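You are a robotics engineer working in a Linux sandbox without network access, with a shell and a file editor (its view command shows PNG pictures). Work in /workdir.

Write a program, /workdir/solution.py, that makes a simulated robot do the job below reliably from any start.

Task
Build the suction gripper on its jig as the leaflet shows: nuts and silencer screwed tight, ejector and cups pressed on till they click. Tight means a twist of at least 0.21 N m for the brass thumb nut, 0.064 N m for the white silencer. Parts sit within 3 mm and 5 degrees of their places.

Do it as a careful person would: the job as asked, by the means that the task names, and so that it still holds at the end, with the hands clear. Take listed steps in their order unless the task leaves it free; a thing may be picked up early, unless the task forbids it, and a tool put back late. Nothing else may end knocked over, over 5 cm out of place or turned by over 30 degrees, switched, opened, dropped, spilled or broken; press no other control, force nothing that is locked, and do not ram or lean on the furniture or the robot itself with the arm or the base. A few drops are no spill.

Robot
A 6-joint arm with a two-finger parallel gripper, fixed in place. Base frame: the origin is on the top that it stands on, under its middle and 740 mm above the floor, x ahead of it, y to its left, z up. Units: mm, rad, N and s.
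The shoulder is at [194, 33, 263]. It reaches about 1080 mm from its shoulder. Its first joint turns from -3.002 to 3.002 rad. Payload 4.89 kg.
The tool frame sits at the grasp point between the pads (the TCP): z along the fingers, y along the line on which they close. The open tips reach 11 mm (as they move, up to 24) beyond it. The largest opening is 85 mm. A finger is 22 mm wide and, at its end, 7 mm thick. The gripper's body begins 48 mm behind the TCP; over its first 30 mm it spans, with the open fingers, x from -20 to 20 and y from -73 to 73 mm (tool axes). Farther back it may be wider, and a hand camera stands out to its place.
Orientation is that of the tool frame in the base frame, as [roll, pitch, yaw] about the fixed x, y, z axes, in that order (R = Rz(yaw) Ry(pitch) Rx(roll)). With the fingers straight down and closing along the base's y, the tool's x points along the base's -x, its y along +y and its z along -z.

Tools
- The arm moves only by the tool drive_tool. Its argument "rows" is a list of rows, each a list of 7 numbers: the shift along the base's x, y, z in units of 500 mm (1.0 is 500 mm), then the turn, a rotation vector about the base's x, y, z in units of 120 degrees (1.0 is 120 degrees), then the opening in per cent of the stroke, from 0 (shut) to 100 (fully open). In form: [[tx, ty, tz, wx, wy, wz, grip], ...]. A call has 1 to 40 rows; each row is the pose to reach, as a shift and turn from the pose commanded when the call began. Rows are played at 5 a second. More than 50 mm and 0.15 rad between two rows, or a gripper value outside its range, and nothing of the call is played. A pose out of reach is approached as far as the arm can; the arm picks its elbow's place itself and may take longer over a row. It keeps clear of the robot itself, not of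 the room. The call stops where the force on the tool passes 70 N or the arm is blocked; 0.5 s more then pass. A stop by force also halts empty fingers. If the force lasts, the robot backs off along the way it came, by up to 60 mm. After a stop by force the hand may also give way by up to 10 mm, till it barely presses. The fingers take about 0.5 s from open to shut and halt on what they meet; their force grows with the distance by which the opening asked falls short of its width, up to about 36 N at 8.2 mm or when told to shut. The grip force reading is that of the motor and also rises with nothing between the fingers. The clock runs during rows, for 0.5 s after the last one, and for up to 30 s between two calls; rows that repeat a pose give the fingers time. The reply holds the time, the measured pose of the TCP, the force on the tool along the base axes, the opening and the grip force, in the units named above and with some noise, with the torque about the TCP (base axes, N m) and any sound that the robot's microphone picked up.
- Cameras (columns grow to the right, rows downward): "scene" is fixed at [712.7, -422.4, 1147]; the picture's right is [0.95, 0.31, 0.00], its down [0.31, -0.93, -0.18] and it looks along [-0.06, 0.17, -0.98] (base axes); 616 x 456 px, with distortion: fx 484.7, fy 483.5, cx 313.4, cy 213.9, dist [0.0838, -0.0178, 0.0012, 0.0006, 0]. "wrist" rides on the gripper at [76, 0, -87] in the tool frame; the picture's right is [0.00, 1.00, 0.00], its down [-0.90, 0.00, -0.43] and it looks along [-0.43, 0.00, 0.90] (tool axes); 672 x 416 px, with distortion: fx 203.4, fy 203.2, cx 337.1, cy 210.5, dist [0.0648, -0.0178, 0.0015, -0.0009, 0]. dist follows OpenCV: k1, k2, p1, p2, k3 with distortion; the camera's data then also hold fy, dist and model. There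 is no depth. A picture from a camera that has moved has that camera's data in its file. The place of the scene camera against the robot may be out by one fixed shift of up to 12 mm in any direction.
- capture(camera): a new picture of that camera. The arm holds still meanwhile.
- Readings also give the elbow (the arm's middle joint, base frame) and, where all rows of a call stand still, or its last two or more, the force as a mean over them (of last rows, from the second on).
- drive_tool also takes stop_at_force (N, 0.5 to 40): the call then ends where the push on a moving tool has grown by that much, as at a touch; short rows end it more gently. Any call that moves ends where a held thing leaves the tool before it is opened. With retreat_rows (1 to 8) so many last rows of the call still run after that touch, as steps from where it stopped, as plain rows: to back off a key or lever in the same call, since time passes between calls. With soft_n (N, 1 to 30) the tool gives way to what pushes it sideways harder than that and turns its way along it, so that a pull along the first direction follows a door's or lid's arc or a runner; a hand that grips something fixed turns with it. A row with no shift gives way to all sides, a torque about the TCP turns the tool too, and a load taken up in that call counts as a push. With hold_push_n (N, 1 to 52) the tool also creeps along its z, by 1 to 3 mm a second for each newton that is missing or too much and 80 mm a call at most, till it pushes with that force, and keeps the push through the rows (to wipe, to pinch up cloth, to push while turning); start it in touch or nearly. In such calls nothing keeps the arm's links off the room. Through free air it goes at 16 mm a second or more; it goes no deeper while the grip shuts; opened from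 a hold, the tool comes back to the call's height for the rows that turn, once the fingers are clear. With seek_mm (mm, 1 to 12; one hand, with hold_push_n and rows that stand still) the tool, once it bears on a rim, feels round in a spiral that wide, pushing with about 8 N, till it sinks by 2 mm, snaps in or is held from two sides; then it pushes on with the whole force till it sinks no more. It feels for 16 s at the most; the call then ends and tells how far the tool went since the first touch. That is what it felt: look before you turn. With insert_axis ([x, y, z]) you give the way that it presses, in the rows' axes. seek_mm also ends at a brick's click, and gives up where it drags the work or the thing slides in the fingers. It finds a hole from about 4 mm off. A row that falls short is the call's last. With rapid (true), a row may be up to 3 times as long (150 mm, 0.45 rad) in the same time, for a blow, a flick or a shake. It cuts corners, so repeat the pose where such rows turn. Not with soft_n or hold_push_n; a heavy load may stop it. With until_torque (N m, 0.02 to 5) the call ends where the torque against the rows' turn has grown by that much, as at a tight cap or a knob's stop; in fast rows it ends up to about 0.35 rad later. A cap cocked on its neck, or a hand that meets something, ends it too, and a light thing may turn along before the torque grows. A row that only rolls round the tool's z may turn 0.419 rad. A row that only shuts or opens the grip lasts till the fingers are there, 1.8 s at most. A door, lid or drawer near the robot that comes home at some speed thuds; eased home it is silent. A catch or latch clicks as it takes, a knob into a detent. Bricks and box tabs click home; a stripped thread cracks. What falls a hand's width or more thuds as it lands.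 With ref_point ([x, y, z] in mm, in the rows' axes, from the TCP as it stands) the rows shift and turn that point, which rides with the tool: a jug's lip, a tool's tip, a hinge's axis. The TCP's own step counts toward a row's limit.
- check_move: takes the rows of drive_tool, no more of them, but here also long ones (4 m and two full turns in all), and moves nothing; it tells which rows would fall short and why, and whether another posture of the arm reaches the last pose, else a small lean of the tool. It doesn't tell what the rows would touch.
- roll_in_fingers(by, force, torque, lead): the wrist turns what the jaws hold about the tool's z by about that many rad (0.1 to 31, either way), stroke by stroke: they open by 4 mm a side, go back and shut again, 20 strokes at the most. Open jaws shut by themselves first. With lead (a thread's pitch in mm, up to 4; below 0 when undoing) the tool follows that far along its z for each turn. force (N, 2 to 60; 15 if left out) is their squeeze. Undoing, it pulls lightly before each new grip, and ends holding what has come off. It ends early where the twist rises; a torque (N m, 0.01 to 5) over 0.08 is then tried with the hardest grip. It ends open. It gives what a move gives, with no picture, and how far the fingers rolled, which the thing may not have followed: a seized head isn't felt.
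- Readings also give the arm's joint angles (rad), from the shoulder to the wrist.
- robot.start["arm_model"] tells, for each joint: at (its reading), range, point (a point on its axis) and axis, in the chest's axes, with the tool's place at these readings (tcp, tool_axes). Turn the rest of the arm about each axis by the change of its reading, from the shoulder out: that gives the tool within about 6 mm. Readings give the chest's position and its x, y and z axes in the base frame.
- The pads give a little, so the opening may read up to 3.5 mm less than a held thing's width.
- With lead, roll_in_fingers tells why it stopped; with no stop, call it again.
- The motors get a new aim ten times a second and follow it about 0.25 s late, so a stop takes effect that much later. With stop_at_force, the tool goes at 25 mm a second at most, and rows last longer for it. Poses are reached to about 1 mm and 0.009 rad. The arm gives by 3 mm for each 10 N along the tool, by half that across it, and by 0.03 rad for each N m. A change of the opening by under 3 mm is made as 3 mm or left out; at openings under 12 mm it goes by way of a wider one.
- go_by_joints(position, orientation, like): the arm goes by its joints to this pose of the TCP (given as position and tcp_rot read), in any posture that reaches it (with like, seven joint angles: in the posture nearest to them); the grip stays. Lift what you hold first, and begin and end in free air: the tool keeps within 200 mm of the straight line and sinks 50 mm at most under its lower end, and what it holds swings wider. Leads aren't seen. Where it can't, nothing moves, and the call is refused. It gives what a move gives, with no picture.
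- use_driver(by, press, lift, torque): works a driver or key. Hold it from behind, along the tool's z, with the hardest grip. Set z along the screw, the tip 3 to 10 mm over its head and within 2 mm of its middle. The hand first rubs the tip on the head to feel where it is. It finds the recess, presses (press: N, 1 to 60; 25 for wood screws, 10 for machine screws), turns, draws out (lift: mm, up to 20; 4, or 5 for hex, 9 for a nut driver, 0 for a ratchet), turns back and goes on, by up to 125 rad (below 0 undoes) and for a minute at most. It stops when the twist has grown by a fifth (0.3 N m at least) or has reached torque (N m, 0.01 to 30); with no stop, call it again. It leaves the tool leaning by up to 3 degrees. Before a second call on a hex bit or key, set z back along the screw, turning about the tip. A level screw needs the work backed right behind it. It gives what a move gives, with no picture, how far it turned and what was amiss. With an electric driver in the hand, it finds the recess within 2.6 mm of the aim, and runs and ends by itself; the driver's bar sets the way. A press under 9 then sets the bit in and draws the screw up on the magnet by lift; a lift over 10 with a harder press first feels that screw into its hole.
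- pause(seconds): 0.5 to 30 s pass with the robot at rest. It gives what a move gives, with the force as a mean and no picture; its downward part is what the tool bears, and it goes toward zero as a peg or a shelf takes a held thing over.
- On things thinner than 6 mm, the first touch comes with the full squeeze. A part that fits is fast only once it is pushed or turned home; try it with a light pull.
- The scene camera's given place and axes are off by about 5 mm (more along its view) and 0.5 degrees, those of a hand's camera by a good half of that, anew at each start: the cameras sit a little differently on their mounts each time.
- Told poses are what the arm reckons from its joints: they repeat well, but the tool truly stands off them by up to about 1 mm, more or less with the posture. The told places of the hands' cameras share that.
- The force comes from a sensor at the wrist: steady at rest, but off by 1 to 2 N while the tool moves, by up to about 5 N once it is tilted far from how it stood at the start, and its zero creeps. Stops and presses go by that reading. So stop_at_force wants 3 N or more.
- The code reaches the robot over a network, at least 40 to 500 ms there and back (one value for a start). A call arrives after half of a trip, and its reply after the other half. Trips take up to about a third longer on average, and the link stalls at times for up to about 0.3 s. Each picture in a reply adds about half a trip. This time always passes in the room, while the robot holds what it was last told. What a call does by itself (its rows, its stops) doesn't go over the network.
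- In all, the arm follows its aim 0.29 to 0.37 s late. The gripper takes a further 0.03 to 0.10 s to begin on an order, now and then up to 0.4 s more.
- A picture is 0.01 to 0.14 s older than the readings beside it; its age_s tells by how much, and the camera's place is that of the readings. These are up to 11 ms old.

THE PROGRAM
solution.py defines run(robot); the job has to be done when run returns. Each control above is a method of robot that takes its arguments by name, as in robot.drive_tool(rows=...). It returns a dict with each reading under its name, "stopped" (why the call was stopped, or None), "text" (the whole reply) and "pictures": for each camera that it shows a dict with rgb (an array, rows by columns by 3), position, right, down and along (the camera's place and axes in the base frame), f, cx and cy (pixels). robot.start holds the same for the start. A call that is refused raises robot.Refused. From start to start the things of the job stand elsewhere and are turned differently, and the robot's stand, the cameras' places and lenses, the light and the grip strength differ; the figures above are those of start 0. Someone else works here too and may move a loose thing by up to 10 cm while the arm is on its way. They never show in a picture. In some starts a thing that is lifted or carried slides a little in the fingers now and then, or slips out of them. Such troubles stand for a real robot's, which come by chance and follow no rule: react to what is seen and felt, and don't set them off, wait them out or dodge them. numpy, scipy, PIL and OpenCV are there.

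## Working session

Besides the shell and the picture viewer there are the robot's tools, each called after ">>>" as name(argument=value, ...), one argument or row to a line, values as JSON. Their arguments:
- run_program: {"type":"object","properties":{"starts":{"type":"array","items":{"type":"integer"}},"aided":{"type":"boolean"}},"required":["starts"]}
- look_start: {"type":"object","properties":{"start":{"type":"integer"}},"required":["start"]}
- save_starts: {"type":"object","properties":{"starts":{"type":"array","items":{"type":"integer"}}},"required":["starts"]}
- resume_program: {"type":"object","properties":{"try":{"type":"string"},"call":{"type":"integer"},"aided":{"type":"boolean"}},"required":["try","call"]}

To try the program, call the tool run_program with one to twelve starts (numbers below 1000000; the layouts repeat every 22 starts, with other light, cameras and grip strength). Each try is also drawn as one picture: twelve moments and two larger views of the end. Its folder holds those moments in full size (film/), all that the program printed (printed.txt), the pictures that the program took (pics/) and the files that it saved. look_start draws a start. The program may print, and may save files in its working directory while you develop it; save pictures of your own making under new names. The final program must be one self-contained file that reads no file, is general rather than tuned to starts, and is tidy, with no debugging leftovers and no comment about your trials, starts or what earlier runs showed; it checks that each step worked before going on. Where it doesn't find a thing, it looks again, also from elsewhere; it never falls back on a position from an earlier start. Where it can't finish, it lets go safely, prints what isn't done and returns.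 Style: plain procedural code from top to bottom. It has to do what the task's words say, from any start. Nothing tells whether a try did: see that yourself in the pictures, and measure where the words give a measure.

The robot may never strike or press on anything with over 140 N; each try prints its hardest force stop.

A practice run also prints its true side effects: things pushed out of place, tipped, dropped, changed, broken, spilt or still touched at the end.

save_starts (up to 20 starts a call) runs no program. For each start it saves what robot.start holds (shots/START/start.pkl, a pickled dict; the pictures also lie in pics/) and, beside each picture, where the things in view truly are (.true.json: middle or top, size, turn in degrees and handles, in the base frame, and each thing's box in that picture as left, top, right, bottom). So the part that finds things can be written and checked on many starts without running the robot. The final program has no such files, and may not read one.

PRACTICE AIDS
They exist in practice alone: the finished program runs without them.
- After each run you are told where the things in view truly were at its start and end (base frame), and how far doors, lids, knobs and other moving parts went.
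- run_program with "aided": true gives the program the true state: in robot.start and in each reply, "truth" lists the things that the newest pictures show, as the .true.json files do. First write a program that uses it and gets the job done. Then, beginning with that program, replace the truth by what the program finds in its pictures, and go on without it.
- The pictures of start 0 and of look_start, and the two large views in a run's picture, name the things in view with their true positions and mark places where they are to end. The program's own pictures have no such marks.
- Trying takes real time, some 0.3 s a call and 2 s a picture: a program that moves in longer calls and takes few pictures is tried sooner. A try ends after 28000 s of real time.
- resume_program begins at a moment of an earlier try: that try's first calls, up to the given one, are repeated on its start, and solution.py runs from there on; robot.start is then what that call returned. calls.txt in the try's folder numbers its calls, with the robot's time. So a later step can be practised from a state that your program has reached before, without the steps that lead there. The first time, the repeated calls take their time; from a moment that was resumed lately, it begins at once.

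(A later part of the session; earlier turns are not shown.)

```bash
cd /workdir; ls; wc -l src/*; cat mk.sh; cat devfoot.py
```

```text
cal.pkl
cal2.pkl
devfoot.py
devlib.py
dv.py
e1.py
e2.py
e3.py
geo.py
h4.npy
kin.py
m1.py
m2.py
m3.py
m4.py
m5.py
m6.py
m7.py
m_d2.py
m_d3.py
m_dbg.py
mk.sh
mock.py
mock0.py
mont.py
pics
runs
shots
solution.py
src
src_old1
start0
t1.py
t10.py
t11.py
t12.py
t13.py
t14.py
t15.py
t16.py
t2.py
t20.py
t3.py
t4.py
t5.py
t6.py
t7.py
t8.py
t9.py
tab.py
tones.pkl
v
x1.py
x2.py
x3.py
x4.py
x5.py
x6.py
x7.py
  222 src/a_shapes.py
  269 src/b_arm.py
  123 src/c_fit.py
  127 src/d_find.py
  173 src/d_parts.py
  118 src/e_grip.py
  453 src/f_handle.py
 1485 total
#!/bin/bash
# dev build: src + dev harness + experiment
cd /workdir; (for f in src/[a-z]_*.py; do cat $f; echo; echo; done; cat devfoot.py; cat "$@") > solution.py


# ================= dev harness
import pickle, time, traceback, os
np.set_printoptions(suppress=True, precision=2, linewidth=200)
def pp(T): return f"{T[:3,3].round(1)} y{np.degrees(yaw_of(T)):.1f} ax{T[:3,2].round(2)}"
_print=print; _log=[]
def log(*a):
    if not _log: _log.append(open('log.txt','w'))
    _print(*a,file=_log[0],flush=True)
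def print(*a): log('!!',*a); _print(*a)
class Spy:
    def __init__(s, robot, n=0): s.r=robot; s.n=n; s.start=robot.start; s.Refused=robot.Refused; s.truth=robot.start.get('truth'); s.clock=0
    def __getattr__(s, name):
        def call(**kw):
            r=getattr(s.r,name)(**kw); s.n+=1; s.clock=r.get('clock',s.clock)
            if name=='capture':
                s.truth=r.get('truth')
                P=dict(r['pictures'][kw['camera']]); P['tcp']=W['tool'][:3,3]; P['R']=W['tool'][:3,:3]; P['w']=W['opening']; P['truth']=s.truth; P['camera']=kw['camera']
                P['rgb']=cv2.imencode('.png',np.asarray(P['rgb'],np.uint8))[1]
                P['state']={k:v for k,v in W.items() if k in('jig','board','leaflet','eye','things','held','in_hand','tone','mount')}
                pickle.dump(P,open(f'v{s.n:04d}.pkl','wb'))
                log(f'      #{s.n} capture')
            elif 'position' in r:
                o={k:v for k,v in kw.items() if k!='rows'}
                extra=[l.replace('the force on the tool changed by as much as was asked','FORCE').split('; the commanded pose')[0][:300] for l in r['text'].split('\n') if l.split(':')[0] not in('clock','position','tcp_rot','force','torque','grip_width','finger_force','joint angles','elbow','chest position','chest axes','truth','mean force',"joints allow a turn about the tool's z of")]
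                log(f"      #{s.n} {name[:5]} {len(kw.get('rows',[]))} {list(o.values()) or ''} t{r['clock']} p{r['position']} F{r['force']} w{r['grip_width']}/{r['finger_force']}",*extra)
            return r
        return call
def tell(kind,pose):
    m=apply(pose,SHAPES[kind]['middle']); c=[t for t in W['robot'].truth or [] if t['name'].endswith(kind) and np.linalg.norm(t['centre']-m)<40]
    if not c: return ''
    t=min(c,key=lambda t:np.linalg.norm(t['centre']-m)); return f"err{(m-t['centre']).round(1)} T{t['tilt']}"
def desc(t): return f"{t['kind']}{middle_of(t).round().astype(int)} T{np.degrees(tilt_of(t['pose'])):.0f} {t['score']:.2f}={t['colour']:.2f}*{t['share']:.2f} {tell(t['kind'],t['pose'])}"
def wrap(name,before=None,after=None):
    f=globals()[name]
    def g(*a,**k):
        b=before and before(*a,**k)
        if isinstance(b,str): log(b)
        r=f(*a,**k)
        if after: log(after(r,b,*a,**k))
        return r
    globals()[name]=g
def _ck(step,*a):
    if step.__name__ in('mount','clear_jig'):
        S={k:v for k,v in W.items() if k!='robot'}; S['_n']=W['robot'].n; pickle.dump(S,open(f"ck_{W['robot'].n}.pkl",'wb'))
    return f"== {step.__name__} {a[0] if a and isinstance(a[0],str) else ''} call {W['robot'].n} t{W['robot'].clock} real {time.time()-_t0:.0f}"
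_t0=time.time()
wrap('until_done',_ck)
wrap('scan',lambda v,c,r:list(W['things']),lambda r,b,*a:'  scan: '+' | '.join(desc(t) for t in W['things'] if not any(t is x for x in b)))
wrap('calibrate',None,lambda r,b,v:f"  calibrate {r} {pp(W['jig'])} eye {W['eye'][:3,3]} {turn_of(W['eye'][:3,:3])*100}")
wrap('fit_leaflet',lambda v:W['leaflet'],lambda r,b,v:f"  leaflet {r} {pp(b)} -> {pp(W['leaflet'])}")
wrap('pick',lambda t,tool,w,o:f"  pick {desc(t)} tool {pp(tool)} open {o:.0f}",lambda r,b,t,*a:f"  picked w{W['opening']} in_hand {pp(W['in_hand'])}")
wrap('measure_in_hand',lambda v:W['in_hand'],lambda r,b,v:f"  in_hand moved {(W['in_hand'][:3,3]-b[:3,3]).round(1)} {np.degrees(turn_of(W['in_hand'][:3,:3]@b[:3,:3].T)).round(1)} {tell(W['held']['kind'],W['tool']@W['in_hand'])}")
wrap('feel_in',lambda k,seat:(W['robot'].n,log('  feel',k,pp(seat))),lambda r,b,k,seat:f"  in after {W['robot'].n-b[0]} calls at {(W['tool'][:3,3]-seat[:3,3]).round(1)}")
wrap('screw',None,lambda r,b,k:f"  screwed {r:.1f}")
wrap('colour_at',None,lambda r,b,k,p,*a:f"  colour {k} {r:.2f} {pp(p)} {tell(k,p)}")
wrap('let_go',lambda:f"  let go {W['held']['kind']} {pp(W['tool']@W['in_hand'])} tool ax {W['tool'][:3,2]}")
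_run=run
def run(robot):
    try: _run(Spy(robot))
    except BaseException: log(traceback.format_exc()); raise
    log('real',time.time()-_t0)
```

```bash
cd /workdir; cat src/a_shapes.py src/b_arm.py
```

```text
"""Builds the suction gripper on its jig.

Lengths are in mm and poses are 4x4 matrices. Every part is found by fitting the edges of its shape to
the hand camera's pictures, picked with a grip that is checked against the room, measured again in the
fingers, and then set, pressed or screwed into its place.
"""
from functools import lru_cache
from itertools import product

import cv2
import numpy as np
from scipy.optimize import least_squares
from scipy.spatial.transform import Rotation

UP = np.array([0.0, 0.0, 1.0])
W = {}  # all that is known about the robot and the bench in this run


# ---------------------------------------------------------------- geometry

def unit(v):
    return np.asarray(v, float) / (np.linalg.norm(v, axis=-1, keepdims=True) + 1e-12)


def turn(vector):
    return Rotation.from_rotvec(vector).as_matrix()


def turn_of(matrix):
    return Rotation.from_matrix(matrix).as_rotvec()


def frame(origin=(0, 0, 0), axes=None):
    pose = np.eye(4)
    pose[:3, 3] = origin
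    if axes is not None:
        pose[:3, :3] = axes
    return pose


def flat(x, y, z=0.0, yaw=0.0):
    return frame((x, y, z), turn(yaw * UP))


def inverse(pose):
    return frame(-pose[:3, :3].T @ pose[:3, 3], pose[:3, :3].T)


def apply(pose, points):
    return np.asarray(points, float) @ pose[:3, :3].T + pose[:3, 3]


def shifted(pose, by):
    return frame(pose[:3, 3] + by, pose[:3, :3])


def turned(pose, vector, pivot):
    spin = turn(vector)
    return frame(pivot + spin @ (pose[:3, 3] - pivot), spin @ pose[:3, :3])


def yaw_of(pose):
    return np.arctan2(pose[1, 0], pose[0, 0])


def tilt_of(pose):
    return angle_between(pose[:3, 2], UP)


def heading(yaw):
    return np.array([np.cos(yaw), np.sin(yaw), 0.0])


def angle_between(a, b):
    return float(np.arccos(np.clip(unit(a) @ unit(b), -1, 1)))


def swing(a, b):
    """The shortest turn that takes direction a to direction b."""
    axis = np.cross(a, b)
    if np.linalg.norm(axis) < 1e-9:
        axis = np.cross(a, [0.6, 0.8, 0.0])
    return unit(axis) * angle_between(a, b)


def tool_axes(yaw, lean=0.0):
    """Fingers down, the camera's side toward yaw; a positive lean points the fingers to that side."""
    x = np.cos(lean) * heading(yaw) + np.sin(lean) * UP
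    z = np.sin(lean) * heading(yaw) - np.cos(lean) * UP
    return np.stack([x, np.cross(z, x), z], 1)


# ---------------------------------------------------------------- shapes

def shape(boxes=(), rounds=(), holes=(), lines=(), step=1.0):
    """Boxes are (x, y, low, high, half x, half y), upright cylinders (x, y, low, high, radius).

    Holes (x, y, z, radius) and lines (from, to) only add edges.
    """
    boxes, rounds = np.array(boxes, float).reshape(-1, 6), np.array(rounds, float).reshape(-1, 5)
    lines, circles = list(lines), list(holes)
    for x, y, low, high, hx, hy in boxes:
        corners = [(x - hx, y - hy), (x + hx, y - hy), (x + hx, y + hy), (x - hx, y + hy)]
        for a, b in zip(corners, corners[1:] + corners[:1]):
            lines += [((*a, low), (*b, low)), ((*a, high), (*b, high)), ((*a, low), (*a, high))]
    for x, y, low, high, r in rounds:
        circles += [(x, y, low, r), (x, y, high, r)] if high - low > 1 else [(x, y, (low + high) / 2, r)]
    points, tangents = [np.zeros((0, 3))], [np.zeros((0, 3))]
    for a, b in np.array(lines, float):
        count = max(1, int(np.linalg.norm(b - a) / step))
        points.append(a + (b - a) * ((np.arange(count) + 0.5) / count)[:, None])
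        tangents.append(np.tile(unit(b - a), (count, 1)))
    for x, y, z, r in circles:
        t = np.linspace(0, 2 * np.pi, max(8, int(2 * np.pi * r / step)), endpoint=False)
        points.append(np.stack([x + r * np.cos(t), y + r * np.sin(t), z + 0 * t], 1))
        tangents.append(np.stack([-np.sin(t), np.cos(t), 0 * t], 1))
    low = np.concatenate([np.c_[boxes[:, :2] - boxes[:, 4:], boxes[:, 2]], np.c_[rounds[:, :2] - rounds[:, 4:], rounds[:, 2]]])
    high = np.concatenate([np.c_[boxes[:, :2] + boxes[:, 4:], boxes[:, 3]], np.c_[rounds[:, :2] + rounds[:, 4:], rounds[:, 3]]])
    return {'boxes': boxes, 'rounds': rounds, 'points': np.concatenate(points), 'tangents': np.concatenate(tangents),
            'step': step, 'middle': (low.min(0) + high.max(0)) / 2, 'half': (high.max(0) - low.min(0)) / 2}


BOTH = (-1, 1)
JIG = shape(boxes=[(0, 0, 0, 10, 125, 105)] + [(78 * s, 0, 10, 40, 34, 20) for s in BOTH],
            rounds=[(0, 0, 10, 40, 31.5)] + [(56 * s, 0, 40, 50, 4) for s in BOTH]
            + [(95 * s, 80 * t, 10, 56, 11) for s in BOTH for t in BOTH]
            + [(55 * s, 88 * t, 10, 13, 5) for s in BOTH for t in BOTH])
BOARD = shape(boxes=[(0, 0, 0, 8, 135, 110)],
              rounds=[(x, y, 8, 16, 3) for x in (-105, -35, 35, 105) for y in (0, 70)] + [(35, -70, 8, 16, 9.5)])
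STAND = shape(boxes=[(0, -30, 0, 100, 143, 178)], rounds=[(60, 0, 100, 330, 76), (-95, -160, 100, 900, 54)], step=20.0)
LEAFLET = shape(boxes=[(0, 2, 0, 303, 210, 2)])  # its frame stands on the lower edge of the face and leans with it
LEAFLET_ROOM = shape(boxes=[(0, 25, 0, 300, 213, 27)], step=20.0)
LEAFLET_FOOT = shape(boxes=[(0, 100, 0, 12, 210, 100)], step=10.0)
LEAFLET_LEAN = frame((0, 0, 2), turn((-0.525, 0, 0)))
SHAPES = {
    'spine': shape(boxes=[(0, 0, 0, 16, 120, 22)] + [(x * s, 0, 16, 21, 2.6, 22) for x in (76.4, 113.6) for s in BOTH],
                   rounds=[(95 * s, 0, 16, 39, 4) for s in BOTH] + [(21 * s, 0, 16, 26, 4) for s in BOTH],
                   holes=[(56 * s, 0, 16, 4.5) for s in BOTH]),
    'rail': shape(boxes=[(0, 0, 0, 14, 100, 15)],
                  rounds=[(80 * s, 0, 14, 35, 4.9) for s in BOTH] + [(80 * s, 0, 35, 45.5, 3.9) for s in BOTH],
                  holes=[(0, 0, 14, 4.7)]),
    'ejector': shape(boxes=[(0, 0, 0, 26, 34, 15)], holes=[(0, 0, 26, 5), (-21, 0, 0, 4.3), (21, 0, 0, 4.3)]),
    'nut': shape(rounds=[(0, 0, 0, 5, 9), (0, 0, 5, 16, 14.8)], holes=[(0, 0, 16, 4.2), (0, 0, 0, 4.2)]),
    'silencer': shape(rounds=[(0, 0, 0, 8, 4.6), (0, 0, 8, 32.3, 11), (0, 0, 33.7, 34.2, 9.3)]),
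    'sleeve': shape(rounds=[(0, 0, 0, 22, 10.5)], holes=[(0, 0, 22, 5.5), (0, 0, 0, 5.5)]),
    'cup': shape(rounds=[(0, 0, 0, 15, 8.7), (0, 0, 15, 15.5, 16.2), (0, 0, 23.5, 24, 16.2), (0, 0, 32.7, 33.2, 20)],
                 holes=[(0, 0, 0, 4)]),
}
ROUND = ('nut', 'silencer', 'sleeve', 'cup')
COUNTS = {'spine': 1, 'rail': 2, 'nut': 2, 'ejector': 1, 'silencer': 1, 'sleeve': 4, 'cup': 4}


def tip_reach(opening):
    """How far the finger tips stand out beyond the tool's point at this opening."""
    return np.sqrt(57.15 ** 2 - (opening / 2 - 6) ** 2) - 32.8


@lru_cache(maxsize=None)
def hand_shape(opening, with_camera=True):
    tip, pad = tip_reach(opening), opening / 2
    boxes = [(0, 0, -80, -48, 20, 40)] + with_camera * [(80, 0, -118, -90, 18, 14), (50, 0, -126, -104, 20, 7)]
    for s in BOTH:
        outer = max(pad + 31, 66)
        boxes += [(0, s * (pad + 3.7), tip - 38, tip, 11, 3.7), (0, s * (pad + 10), tip - 46, tip - 5.5, 8, 3.5),
                  (0, s * (pad + 15), tip - 58, tip - 43, 17, 16), (0, s * (outer + 8) / 2, -98, tip - 58, 19.5, (outer - 8) / 2)]
    return shape(boxes, [(0, 0, -200, -78, 38)], step=5.0)


def distance(form, points):
    """The signed distance of points, given in the shape's own frame, from the shape."""
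    p = points[..., None, :]
    best = np.full(points.shape[:-1], 1e6)
    for rows in (form['boxes'], form['rounds']):
        if len(rows):
            side = p[..., :2] - rows[:, :2]
            side = np.abs(side) - rows[:, 4:] if rows.shape[1] == 6 else np.linalg.norm(side, axis=-1, keepdims=True) - rows[:, 4:]
            out = np.concatenate([side, np.maximum(rows[:, 2] - p[..., 2], p[..., 2] - rows[:, 3])[..., None]], -1)
            best = np.minimum(best, (np.linalg.norm(np.maximum(out, 0), axis=-1) + np.minimum(out.max(-1), 0)).min(-1))
    return best


def hidden(form, points, eye, grow=-0.2):
    """Whether the shape lies between each point and the eye, all in the shape's own frame."""
    p, d = points[:, None, :], (eye - points)[:, None, :] + 1e-7
    hit = np.zeros(len(points), bool)
    for rows in (form['boxes'], form['rounds']):
        if not len(rows):
            continue
        a, b = (rows[:, 2] - grow - p[..., 2]) / d[..., 2], (rows[:, 3] + grow - p[..., 2]) / d[..., 2]
        first, last = np.maximum(np.minimum(a, b), 0), np.minimum(np.maximum(a, b), 1)
        side, size = p[..., :2] - rows[:, :2], rows[:, 4:] + grow
        if rows.shape[1] == 6:
            a, b = (-size - side) / d[..., :2], (size - side) / d[..., :2]
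            enter, leave = np.minimum(a, b).max(-1), np.maximum(a, b).min(-1)
        else:
            dd = (d[..., :2] ** 2).sum(-1)
            near = -(side * d[..., :2]).sum(-1) / dd
            room = near ** 2 - ((side ** 2).sum(-1) - size[:, 0] ** 2) / dd
            half = np.sign(room) * np.sqrt(np.abs(room))
            enter, leave = near - half, near + half
        hit |= (np.maximum(first, enter) < np.minimum(last, leave)).any(1)
    return hit


def outline(form, eye, spacing):
    """Points and tangents of the edges that the eye sees, about one for each spacing, in the shape's frame."""
    points, tangents = [form['points']], [form['tangents']]
    for x, y, low, high, r in form['rounds']:
        side = np.array([eye[0] - x, eye[1] - y])
        far = np.linalg.norm(side)
        if far > 1.5 * r and high - low > 1:
            z = np.arange(low + 0.5, high, form['step'])
            for s in BOTH:
                rim = (x, y) + r * heading(np.arctan2(side[1], side[0]) + s * np.arccos(r / far))[:2]
                points.append(np.c_[np.tile(rim, (len(z), 1)), z])
                tangents.append(np.tile(UP, (len(z), 1)))
    every = max(1, int(round(spacing / form['step'])))
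    points, tangents = np.concatenate(points)[::every], np.concatenate(tangents)[::every]
    seen = ~hidden(form, points, eye)
    return points[seen], tangents[seen]


# ---------------------------------------------------------------- the arm

SHOULDER = np.array([60.0, 0.0, 263.0])  # where the first two axes cross
UPPER, FORE, SIDESTEP, WRIST, HAND = 425.0, 392.0, 134.0, 100.0, 242.0
JOINT_LOW = np.array([-2.9, -0.5, 0.07, -1.1, 0.35, -3.0])
JOINT_HIGH = np.array([2.9, 1.9, 2.78, 4.7, 2.8, 3.0])


class Trouble(Exception):
    """A step did not work out."""


class NoRoom(Trouble):
    """The arm can't get to where a step needs it."""


def joints_for(pose):
    """The six joint angles for a pose of the tool, elbow up, or None where it is out of reach."""
    z = pose[:3, 2]
    wrist = pose[:3, 3] - HAND * z - SHOULDER
    out = np.hypot(wrist[0], wrist[1])
    if out < SIDESTEP + 5:
        return None
    base = np.arctan2(wrist[1], wrist[0]) - np.arcsin(SIDESTEP / out)
    ahead, left = heading(base), heading(base + np.pi / 2)
    link = unit(np.cross(z, left))
    reach = wrist - WRIST * link - SIDESTEP * left
    bend = (reach @ reach - UPPER ** 2 - FORE ** 2) / (2 * UPPER * FORE)
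    if abs(bend) > 1:
        return None
    elbow = np.arccos(bend)
    lift = np.arctan2(reach @ ahead, reach[2]) - np.arctan2(FORE * np.sin(elbow), UPPER + FORE * bend)
    return np.array([base, lift, elbow, lift + elbow - np.arctan2(-link[2], link @ ahead),
                     np.arccos(z @ left), np.arctan2(pose[:3, 1] @ link, -pose[:3, 0] @ link)])


def in_range(q):
    return q is not None and (q >= JOINT_LOW).all() and (q <= JOINT_HIGH).all()


def arm_at(q):
    """The tool's pose at these joint angles, and balls (centres, radii) that cover the arm."""
    ahead, left = heading(q[0]), heading(q[0] + np.pi / 2)
    elbow = SHOULDER + UPPER * (np.sin(q[1]) * ahead + np.cos(q[1]) * UP)
    wrist = elbow + FORE * (np.sin(q[1] + q[2]) * ahead + np.cos(q[1] + q[2]) * UP)
    dip = q[1] + q[2] - q[3]
    link = np.cos(dip) * ahead - np.sin(dip) * UP
    z = np.cos(q[4]) * left + np.sin(q[4]) * np.cross(left, link)
    x = -np.cos(q[5]) * link + np.sin(q[5]) * np.cross(link, z)
    neck = wrist + SIDESTEP * left + WRIST * link
    rods = [(SHOULDER + 138 * left, elbow + 138 * left, 52, 16), (SHOULDER + 100 * left, SHOULDER + 158 * left, 62, 3),
            (elbow + 7 * left, elbow + 150 * left, 60, 5), (elbow + 7 * left, wrist + 7 * left, 42, 14),
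            (wrist - 15 * left, wrist + 134 * left, 45, 6), (neck - 115 * link, neck, 43, 5), (neck - 20 * z, neck + 60 * z, 42, 3)]
    centres = np.concatenate([np.linspace(a, b, count) for a, b, _, count in rods])
    radii = np.concatenate([np.full(count, r) for _, _, r, count in rods])
    return frame(neck + HAND * z, np.stack([x, np.cross(z, x), z], 1)), centres, radii


def fixtures():
    return [(form, W[name]) for name, form in (('jig', JIG), ('board', BOARD)) if name in W]


def scenery(but=None):
    """The jig, the board and the parts on the bench, as (shape, pose) pairs."""
    return fixtures() + [(SHAPES[t['kind']], t['pose']) for t in W['things'] if t is not but and t is not W['held']]


def room(but=None):
    leaflet = [(LEAFLET_ROOM, W['leaflet'] @ LEAFLET_LEAN), (LEAFLET_FOOT, W['leaflet'])] if 'leaflet' in W else []
    return scenery(but) + leaflet + [(STAND, np.eye(4))]


def gap(points, others, radii=0.0, enough=25.0):
    """The least distance, up to enough, of balls at these points from the (shape, pose) pairs."""
    radii, best = np.broadcast_to(radii, len(points)), enough
    for form, pose in others:
        local = (points - pose[:3, 3]) @ pose[:3, :3]
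        near = (np.abs(local - form['middle']) - form['half']).max(1) - radii < best
        if near.any():
            best = min(best, (distance(form, local[near]) - radii[near]).min())
    return best


def arm_gap(pose, others):
    """The room that the arm's links have at this pose of the tool; very little where it is out of reach."""
    q = joints_for(pose)
    if not in_range(q):
        return -1000.0
    _, centres, radii = arm_at(q)
    return min(gap(centres[19:], others, radii[19:], 40.0), (centres[:, 2] - radii).min(),
               gap(centres[:19], [o for o in others if o[0] is not STAND], radii[:19], 40.0))


def hand_points(opening):
    """Points on the hand and on what it holds, in the tool's frame."""
    points = hand_shape(opening)['points']
    if W['held'] is not None:
        points = np.concatenate([points, apply(W['in_hand'], SHAPES[W['held']['kind']]['points'][::4])])
    return points


def cheapest(options, extra):
    """Of the (cost, choice) pairs, the choice with the least cost plus extra(choice); None if all are endless."""
    best = np.inf, None
    for cost, choice in sorted(options, key=lambda option: option[0]):
        if cost >= best[0]:
            break
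        best = min(best, (cost + extra(choice), choice), key=lambda option: option[0])
    return best[1]


# ---------------------------------------------------------------- moving

def note_reply(reply):
    W['reply'] = reply
    W['tool'] = frame(reply['position'], Rotation.from_euler('xyz', reply['tcp_rot']).as_matrix())
    W['opening'] = float(np.clip(reply['grip_width'], 0, 85))
    W['heard'] += str(reply.get('heard', ''))
    return reply


def holding():
    return W['opening'] > 8 and W['reply']['finger_force'] > 3


def drive(poses, **options):
    """Plays the poses as rows and tells why they were cut short, if they were. W['aim'] is the pose last told."""
    while poses:
        rows = []
        for pose in poses[:40]:
            spin = turn_of(pose[:3, :3] @ W['aim'][:3, :3].T)
            if np.linalg.norm(spin) > 2.6:
                break
            rows.append([*(pose[:3, 3] - W['aim'][:3, 3]) / 500, *spin / np.radians(120), np.clip(W['grip'] / 0.85, 0, 100)])
        last, poses = poses[len(rows) - 1], poses[len(rows):]
        reply = note_reply(W['robot'].drive_tool(rows=np.array(rows).tolist(), **options))
        stopped = reply['stopped'] or ('out of reach' in reply['text'] and 'out of reach') or None
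        off = inverse(last) @ W['tool']
        astray = np.abs(off[:3, 3]).max() > 1.5 or np.abs(turn_of(off[:3, :3])).max() > 0.014
        W['aim'] = W['tool'] if stopped or (astray and np.linalg.norm(reply['force']) < 3) else last
        if W['held'] is not None and not holding():
            raise Trouble(f"the {W['held']['kind']} has left the fingers")
        if stopped:
            return stopped
    return None


def straight(start, end, step=45.0):
    shift, spin = end[:3, 3] - start[:3, 3], turn_of(end[:3, :3] @ start[:3, :3].T)
    count = int(np.ceil(max(np.linalg.norm(shift) / step, np.linalg.norm(spin) / 0.13, 1)))
    return [frame(start[:3, 3] + shift * k / count, turn(spin * k / count) @ start[:3, :3]) for k in range(1, count + 1)]


def move(goal, step=45.0, **options):
    return drive(straight(W['aim'], goal, step), **options)


def lift(by, step=20.0, **options):
    return move(shifted(W['aim'], by * UP), step, **options)


def set_grip(opening):
    W['grip'] = opening
    drive([W['aim']] * 3)


def settle(goal):
    """Goes to a pose nearby and trims off what the motors' coarse steps leave."""
    move(goal)
    for _ in range(3):
        off, spin = goal[:3, 3] - W['tool'][:3, 3], turn_of(goal[:3, :3] @ W['tool'][:3, :3].T)
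        if np.linalg.norm(off[:2]) < 0.55 and abs(off[2]) < 1 and np.abs(spin).max() < 0.0065:
            break
        move(shifted(turned(W['aim'], 0.7 * spin, W['aim'][:3, 3]), 0.7 * off))


def swept(start, end):
    """Rows from one pose to another with all joints turning evenly."""
    a, b = joints_for(start), joints_for(end)
    fine = [arm_at(q)[0] for q in np.linspace(a, b, 3 + int(np.abs(b - a).max() / 0.015))]
    rows = [start]
    for last, pose in zip(fine, fine[1:]):
        step = inverse(rows[-1]) @ pose
        if np.linalg.norm(step[:3, 3]) > 47 or np.trace(step[:3, :3]) < 1 + 2 * np.cos(0.14):
            rows.append(last)
    return rows[1:] + [end]


def raised(pose, height, radius=0):
    """The pose lifted to that height and pushed out to that radius at least, or as near to this as the arm gets."""
    outward = (pose[:3, 3] - SHOULDER) * (1, 1, 0)
    high = shifted(pose, max(0, height - pose[2, 3]) * UP + max(0, radius - np.linalg.norm(outward)) * unit(outward))
    for by in (0, -15, 15, -30, 30, -60, 60, -100, 100, -150):
        if in_range(joints_for(shifted(high, by * unit(outward)))):
            return shifted(high, by * unit(outward))
    return pose


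def route(start, goal, opening):
    """Rows that lead clear of everything known: up, across and down, as low as that can be done."""
    points, others, best = hand_points(opening), room(), (-np.inf, None)
    if joints_for(start) is None or joints_for(goal) is None:
        return straight(start, goal) if np.linalg.norm(start[:3, 3] - goal[:3, 3]) < 30 else None

    def space(pose):
        hand, reach = apply(pose, points), arm_gap(pose, others)
        return min(gap(hand, others, enough=12.0), hand[:, 2].min() - 38, 12.0 if reach == -1000 else reach + 4)

    ends = [(pose[:3, 3], 12 - space(pose)) for pose in (start, goal)]
    for radius, height in product((0, 400), (0, 100, 130, 160, 200, 260, 330, 400)):
        a, b = raised(start, height, radius), raised(goal, height, radius)
        rows, least = straight(start, a) + swept(a, b) + straight(b, goal), 12.0
        for pose in (p for one, two in zip([start] + rows, rows) for p in straight(one, two, 25.0)):
            excused = max(0, *(lack - 0.15 * np.linalg.norm(pose[:3, 3] - end) for end, lack in ends))
            least = min(least, space(pose) + excused)
            if least < best[0]:
                break
        if least > best[0] + 1:
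            best = least, rows
        if least >= 11:
            break
    return best[1] if best[0] > 2 else None


def travel(goal, opening=None):
    """Takes the tool to a pose in free air; empty fingers go to the given opening on the way."""
    rows = route(W['aim'], goal, max(W['opening'], opening or 0))
    if rows is None:
        raise NoRoom('there is no clear way for the arm')
    if opening is not None and W['held'] is None:
        W['grip'] = opening
    stopped = drive(rows)
    if stopped and np.linalg.norm(W['tool'][:3, 3] - goal[:3, 3]) > 4:
        raise (NoRoom if 'blocked' in stopped else Trouble)('the arm was stopped on its way: ' + stopped)
    if W['aim'] is not rows[-1]:
        move(goal)


def look():
    """A picture from the hand camera, once the arm is at rest."""
    drive([W['aim']])
    return make_view(W['robot'].capture(camera='wrist')['pictures']['wrist'], W['tool'], W['opening'])


def look_at(point, distance, earlier=()):
    """A picture of the point from about that far off, from another side than the earlier views."""
    others, here, options = room(), joints_for(W['aim']), []
    for farther, lean, yaw in product((1, 1.35, 1.8), (0, -0.3, 0.3, -0.6, 0.6), np.arange(24) * np.pi / 12):
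        axes = tool_axes(yaw, lean)
        sight = axes @ W['mount'][:3, 2]
        tool = frame(point - farther * distance * sight - axes @ W['mount'][:3, 3], axes)
        q = joints_for(tool)
        if in_range(q):
            alike = sum(max(0, 0.65 - angle_between(sight, point - camera(view)[:3, 3])) for view in earlier)
            effort = np.abs(q - here) @ (1, 1, 1, 0.5, 0.5, 0.3) if here is not None else 0
            options.append((effort + 3 * abs(lean) + 8 * alike + 8 * (farther - 1), tool))

    def hindrance(tool):
        eye, mark = (tool @ W['mount'])[:3, 3], np.r_[point[:2], max(point[2], 12)]
        blind = any(hidden(form, apply(inverse(pose), [mark]), apply(inverse(pose), eye))[0]
                    for form, pose in others if gap(mark[None], [(form, pose)]) > 8)
        clear = arm_gap(tool, others) > 12 and gap(apply(tool, hand_points(85)), others) > 15
        return 6 * blind if clear and route(W['aim'], tool, 85) else np.inf

    tool = cheapest(options, hindrance)
    if tool is None:
        raise NoRoom('there is no place to look from')
    travel(tool, 85)
    return look()
```

```bash
cd /workdir; cat src/c_fit.py src/d_find.py
```

```text
# ---------------------------------------------------------------- pictures and edge fitting

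def make_view(picture, tool=None, opening=85.0):
    """A picture with its camera; with the tool's pose given, it is one of the hand camera."""
    axes = np.stack([picture['right'], picture['down'], picture['along']], 1)
    rgb = np.asarray(picture['rgb'], np.float32)
    return {'image': cv2.GaussianBlur(rgb, (0, 0), 0.7), 'told': frame(picture['position'], turn(turn_of(axes))),
            'focal': np.array([picture['f'], picture.get('fy', picture['f'])]),
            'centre': np.array([picture['cx'], picture['cy']]), 'dist': np.array(picture.get('dist', np.zeros(5)), float),
            'tool': tool, 'hand': None if tool is None else hand_shape(opening, False)}


def camera(view):
    return view['told'] if view['tool'] is None else view['told'] @ W['eye']


def project(view, points):
    c = apply(inverse(camera(view)), points)
    xy = np.clip(c[..., :2] / np.maximum(c[..., 2:], 1e-3), -2.0, 2.0)
    x, y = xy[..., 0], xy[..., 1]
    k1, k2, p1, p2, k3 = view['dist']
    r = np.minimum(x * x + y * y, 3.6)
    gain = 1 + r * (k1 + r * (k2 + r * k3))
    pixels = np.stack([x * gain + 2 * p1 * x * y + p2 * (r + 2 * x * x), y * gain + p1 * (r + 2 * y * y) + 2 * p2 * x * y], -1)
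    return np.where((c[..., 2:] > 20) & (r[..., None] < 3.6), pixels * view['focal'] + view['centre'], -99.0)


def rays(view, pixels):
    bent = (np.asarray(pixels, float) - view['centre']) / view['focal']
    k1, k2, p1, p2, k3 = view['dist']
    x, y = bent[..., 0], bent[..., 1]
    for _ in range(8):
        r = np.minimum(x * x + y * y, 3.6)
        gain = 1 + r * (k1 + r * (k2 + r * k3))
        x, y = ((bent[..., 0] - 2 * p1 * x * y - p2 * (r + 2 * x * x)) / gain,
                (bent[..., 1] - p1 * (r + 2 * y * y) - 2 * p2 * x * y) / gain)
    return unit(np.stack([x, y, np.ones_like(x)], -1) @ camera(view)[:3, :3].T)


def at_height(view, pixels, z):
    eye, d = camera(view)[:3, 3], rays(view, pixels)
    return eye + d * ((z - eye[2]) / np.minimum(d[..., 2:], -1e-3))


def in_picture(view, pixels, margin=3):
    rows, columns = view['image'].shape[:2]
    return (pixels >= margin).all(-1) & (pixels < (columns - 1 - margin, rows - 1 - margin)).all(-1)


def covered(view, points, others=()):
    """Whether the hand or one of the other (shape, pose) pairs hides each point."""
    eye = camera(view)[:3, 3]
    out = np.zeros(len(points), bool)
    for form, pose in list(others) + ([] if view['tool'] is None else [(view['hand'], view['tool'])]):
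        back = inverse(pose)
        out |= hidden(form, apply(back, points), apply(back, eye), 0.8 if form is view['hand'] else -0.5)
    return out


def seen_edges(form, pose, view, others=(), pixels_apart=2.0):
    """The shape's visible edge points: in the base frame, in the picture, and their normals there."""
    eye = apply(inverse(pose), camera(view)[:3, 3])
    spacing = pixels_apart * np.linalg.norm(eye - form['middle']) / view['focal'][0]
    points, tangents = outline(form, eye, spacing)
    ahead, points = apply(pose, points + 0.2 * tangents), apply(pose, points)
    pixels = project(view, points)
    along = unit(project(view, ahead) - pixels)
    keep = in_picture(view, pixels) & ~covered(view, points, others)
    return points[keep], pixels[keep], np.stack([-along[keep, 1], along[keep, 0]], 1)


def sample(image, pixels):
    maps = np.ascontiguousarray(pixels, np.float32)
    return cv2.remap(image, maps, None, cv2.INTER_LINEAR, borderMode=cv2.BORDER_REPLICATE)


def find_edges(view, pixels, normals, spread):
    """For each point the offset along its normal to the likeliest edge, and that edge's strength from 0 to 1."""
    offsets = np.arange(-np.ceil(2 * spread) - 1.5, np.ceil(2 * spread) + 1.6, 0.5)
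    line = pixels[:, None] + offsets[:, None] * normals[:, None]
    aside = np.stack([-normals[:, 1], normals[:, 0]], 1)[:, None]
    colour = sum(sample(view['image'], line + k * aside) for k in (-1, 0, 1)) / 3
    slope = np.linalg.norm(colour[:, 2:] - colour[:, :-2], axis=2)
    left, mid, right = slope[:, :-2], slope[:, 1:-1], slope[:, 2:]
    strength = np.where((mid >= left) & (mid > right), mid ** 2 / (mid ** 2 + 6.0 ** 2), 0)
    best = np.argmax(strength * (1 + 0.1 * np.log1p(mid)) * np.exp(-0.5 * (offsets[2:-2] / (spread + 0.5)) ** 2), 1)
    pick = np.arange(len(pixels)), best
    fine = 0.25 * (left[pick] - right[pick]) / np.minimum(left[pick] - 2 * mid[pick] + right[pick], -1e-6)
    return offsets[2:-2][best] + np.clip(fine, -0.3, 0.3), strength[pick]


def edge_terms(form, pose, view, others, spread):
    """Edge points, their pixel offsets, weights, and how many pixels each moves for a mm along each base axis."""
    points, pixels, normals = seen_edges(form, pose, view, others)
    if not len(points):
        return points, np.zeros(0), np.zeros(0), points
    offset, strength = find_edges(view, pixels, normals, spread)
    rate = np.stack([((project(view, points + 0.1 * e) - pixels) * normals).sum(1) / 0.1 for e in np.eye(3)], 1)
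    return points, offset, strength / (1 + (offset / spread) ** 2) ** 2, np.clip(rate, -10, 10)


LYING = (50, 50, 0.3, 0.002, 0.002, 1)  # how freely a fit may shift and turn a thing: along, then about x, y, z
STANDING = (50, 50, 0.3, 0.002, 0.002, 0.002)
LOOSE = (30, 30, 30, 0.6, 0.6, 0.6)
COARSE, FINE = (4, 4, 3, 2, 2, 1.3, 1, 0.8, 0.8), (2, 1.5, 1, 0.8, 0.8)


def fit(form, pose, views, freedom, others=(), spreads=COARSE, axes=np.eye(3)):
    """Draws the shape's edges onto those of the pictures. Gives the pose and the share of edges that match."""
    total, share = np.zeros(6), 0.0
    for spread in spreads:
        pivot = apply(pose, form['middle'])
        points, offset, weight, rate = map(np.concatenate, zip(*[edge_terms(form, pose, v, others, spread) for v in views]))
        if len(points) < 10:
            return pose, 0.0
        share = float(weight.mean())
        rows = np.c_[rate @ axes, np.cross(points - pivot, rate) @ axes]
        weight = weight / max(spread, 1.0) ** 2
        stiff = 1 / np.square(freedom)
        step = np.linalg.solve(rows.T @ (rows * weight[:, None]) + np.diag(stiff), rows.T @ (weight * offset) - stiff * total)
        total += step
        pose = shifted(turned(pose, axes @ step[3:], pivot), axes @ step[:3])
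    return pose, share
# ---------------------------------------------------------------- colours

def ramp(values, none, full):
    return np.clip((values - none) / (full - none), 0, 1)


def layers(view):
    """Per pixel: lightness and warmth against the bench's tone, and how well the colour suits each thing."""
    if view.get('tone') is not W['tone']:
        red, green, blue = np.moveaxis(np.log(view['image'] + 10) - W['tone'], 2, 0).astype(np.float32)
        light, warm, yellow = (red + green + blue) / 3, red - blue, green - (red + blue) / 2
        grey = ramp(warm, -0.04, -0.11) * ramp(warm, -0.42, -0.32)
        gold = ramp(yellow, 0.07, 0.14)
        glare = ramp(view['image'].max(2), 240, 250) * ramp(light, 0.12, 0.22) * ramp(abs(yellow), 0.1, 0.06)
        view['tone'], view['layers'] = W['tone'], {
            'light': light, 'jig': ramp(warm, -0.05, -0.45) * ramp(warm, -1.0, -0.75), 'nut': gold, 'sleeve': gold, 'cup': ramp(warm, -0.65, -0.9),
            'bench': ramp(abs(warm), 0.1, 0.06) * ramp(abs(yellow), 0.05, 0.03) * ramp(light, -0.8, -0.55),
            'board': ramp(warm, 0.15, 0.28) * ramp(abs(yellow - 0.03), 0.1, 0.06),
            'ejector': ramp(yellow, -0.05, -0.14) * ramp(warm, 0.05, 0.25),
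            'rail': np.maximum(grey * ramp(light, -0.1, -0.35), ramp(light, -0.75, -1.05) * ramp(abs(warm), 0.45, 0.3)),
            'spine': np.maximum(grey * ramp(light, -0.8, -0.45), glare),
            'silencer': np.maximum(grey * ramp(light, -0.45, -0.1), glare)}
    return view['layers']


def note_bench_tone(views):
    ring = apply(W['jig'], [(x, y * s, 0) for x in range(-140, 141, 10) for y in (120, 135, 150) for s in BOTH])
    tones = [sample(v['image'], project(v, ring)[None])[0][in_picture(v, project(v, ring)) & ~covered(v, ring)] for v in views]
    W['tone'] = np.log(np.median(np.concatenate(tones), 0) + 10)


def clear_sight(view, others, height=11.0):
    """1 for the pixels that see down to that height, 0 where the hand or one of these stands in the way."""
    rows, columns = view['image'].shape[:2]
    pixels = np.stack(np.meshgrid(np.arange(1.5, columns, 4), np.arange(1.5, rows, 4)), -1)
    blind = covered(view, at_height(view, pixels.reshape(-1, 2), height), others).reshape(pixels.shape[:2])
    return cv2.erode(cv2.resize(1 - np.float32(blind), (columns, rows)).round(), np.ones((5, 5)))


# ---------------------------------------------------------------- finding the jig, the board and the leaflet

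def top_marks(form, values, step):
    """Points on the shape's top and on the bench around it, each with the value that goes with its height."""
    x, y = [np.arange(step / 2 - reach, reach, step) for reach in step * np.ceil((form['half'][:2] + 20) / step)]
    points = np.stack(np.broadcast_arrays(x[:, None], y, 0.0), -1).reshape(-1, 3)
    expected = np.zeros(len(points))
    for height, value in values:
        inside = distance(form, points * (1, 1, 0) + (height - 0.5) * UP) < 0
        points[inside, 2], expected[inside] = height, value
    return points, expected


def jig_marks(step):
    return (*top_marks(JIG, ((10, 1.0), (40, 0.45), (56, 0.25)), step), 'jig')


def leaflet_marks():
    """Points on the lowest row of the leaflet's pictures and on the bench before it, with their lightness."""
    x, z = [a.ravel() for a in np.meshgrid(np.arange(-204.0, 205, 12), np.arange(-30.0, 100, 12))]
    dark = (z > 17) & (z < 84) & (abs(x - 99) < 40) | (np.hypot((x + 100) / 40, (z - 46) / 24) < 1)
    return np.where(z[:, None] > 0, apply(LEAFLET_LEAN, np.c_[x, 0 * x, z]), np.c_[x, z, 0 * x]), np.where(dark, -1.0, 0.1 * (z > 0)), 'light'


def likeness(view, marks, places, blur):
    """How well the picture correlates with the marks (points, values, layer) at each place (x, y, yaw)."""
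    points, expected, layer = marks
    image, scores = cv2.GaussianBlur(layers(view)[layer], (0, 0), blur), []
    sight = cv2.GaussianBlur(clear_sight(view, ()), (0, 0), blur) ** 4
    for chunk in np.array_split(places, 1 + len(places) // 500):
        spun = (points[:, 0] + 1j * points[:, 1]) * np.exp(1j * chunk[:, 2:]) + chunk[:, :1] + 1j * chunk[:, 1:2]
        pixels = project(view, np.stack(np.broadcast_arrays(spun.real, spun.imag, points[:, 2]), -1))
        seen = in_picture(view, pixels) * sample(sight, pixels) + 1e-6
        a, b = [c - (seen * c).sum(1, keepdims=True) / seen.sum(1, keepdims=True) for c in (sample(image, pixels), expected)]
        spread = ((seen * a * a).mean(1) + 0.1 * expected.var()) * expected.var()
        scores.append((seen * a * b).mean(1) / np.sqrt(spread))
    return np.concatenate(scores)


def search(views, marks, around, reach, step):
    """The best pose for the marks and its score, within reach (x, y, yaw) of a pose, coarse to fine."""
    best, score = around, 0.0
    for _ in range(3):
        grid = np.stack(np.meshgrid(*[np.arange(-r, r + s / 2, s) for r, s in zip(reach, step)]), -1).reshape(-1, 3)
        places = np.c_[apply(best, grid * (1, 1, 0))[:, :2], yaw_of(best) + grid[:, 2]]
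        blurs = [max(0.4 * step[0], 4.0) * v['focal'][0] / np.linalg.norm(camera(v)[:3, 3] - best[:3, 3]) for v in views]
        scores = np.array([likeness(v, marks, places, blur) for v, blur in zip(views, blurs)])
        pick = np.argmax((np.maximum(scores, 0) ** 2).sum(0))
        best, score = flat(places[pick, 0], places[pick, 1], 0, places[pick, 2]), scores[:, pick].max()
        reach, step = np.multiply(step, 4 / 3), np.divide(step, 3)
    return best, score


def find_jig(views):
    return search(views, jig_marks(26), flat(550, 0), (550, 800, np.pi / 2), (25, 25, 0.3))


def find_board(views):
    """The board lies beside one short side of the jig."""
    marks = (*top_marks(BOARD, ((8, 1.0),), 20), 'board')
    return max((search(views, marks, W['jig'] @ flat(0, 0, 0, yaw) @ flat(340, 0), (100, 160, 0.3), (20, 20, 0.15))
                for yaw in (0, np.pi)), key=lambda found: found[1])


def find_leaflet(views):
    """The leaflet stands behind one long side of the jig and faces it."""
    return max((search(views, leaflet_marks(), W['jig'] @ flat(0, 0, 0, yaw) @ flat(0, 220), (240, 105, 0.3), (15, 15, 0.1))
                for yaw in (0, np.pi)), key=lambda found: found[1])


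def calibrate(views):
    """Finds the jig's pose and, with it, how the hand camera truly sits on its mount. Says whether the views agree."""
    jig, sightings = W['jig'], []
    for view in views:
        pose, share = fit(JIG, jig, [view], (10, 10, 10, 0.03, 0.03, 0.1))
        if share < 0.55 and len(seen_edges(JIG, jig, view)[0]) > 150:
            pose, _ = search([view], jig_marks(10), jig, (32, 32, 0.12), (8, 8, 0.06))
            pose, share = fit(JIG, pose, [view], (10, 10, 10, 0.03, 0.03, 0.1), spreads=(8, 8, 6, 5) + COARSE + FINE)
        points, pixels, _ = seen_edges(JIG, pose, view, pixels_apart=8)
        if share > 0.5 and len(points) > 35:
            sightings.append((view, apply(inverse(pose), points), pixels))

    def misfit(x):
        W['jig'], W['eye'] = jig @ flat(x[0], x[1], 0, x[2] / 100), frame(x[3:6], turn(x[6:] / 100))
        return np.concatenate([(project(v, apply(W['jig'], p)) - u).ravel() for v, p, u in sightings] + [x[3:6] / 3, x[6:]])

    rest = misfit(least_squares(misfit, np.zeros(9), loss='soft_l1').x)
    return len(sightings) > 2 and np.abs(rest).mean() < 0.5
```

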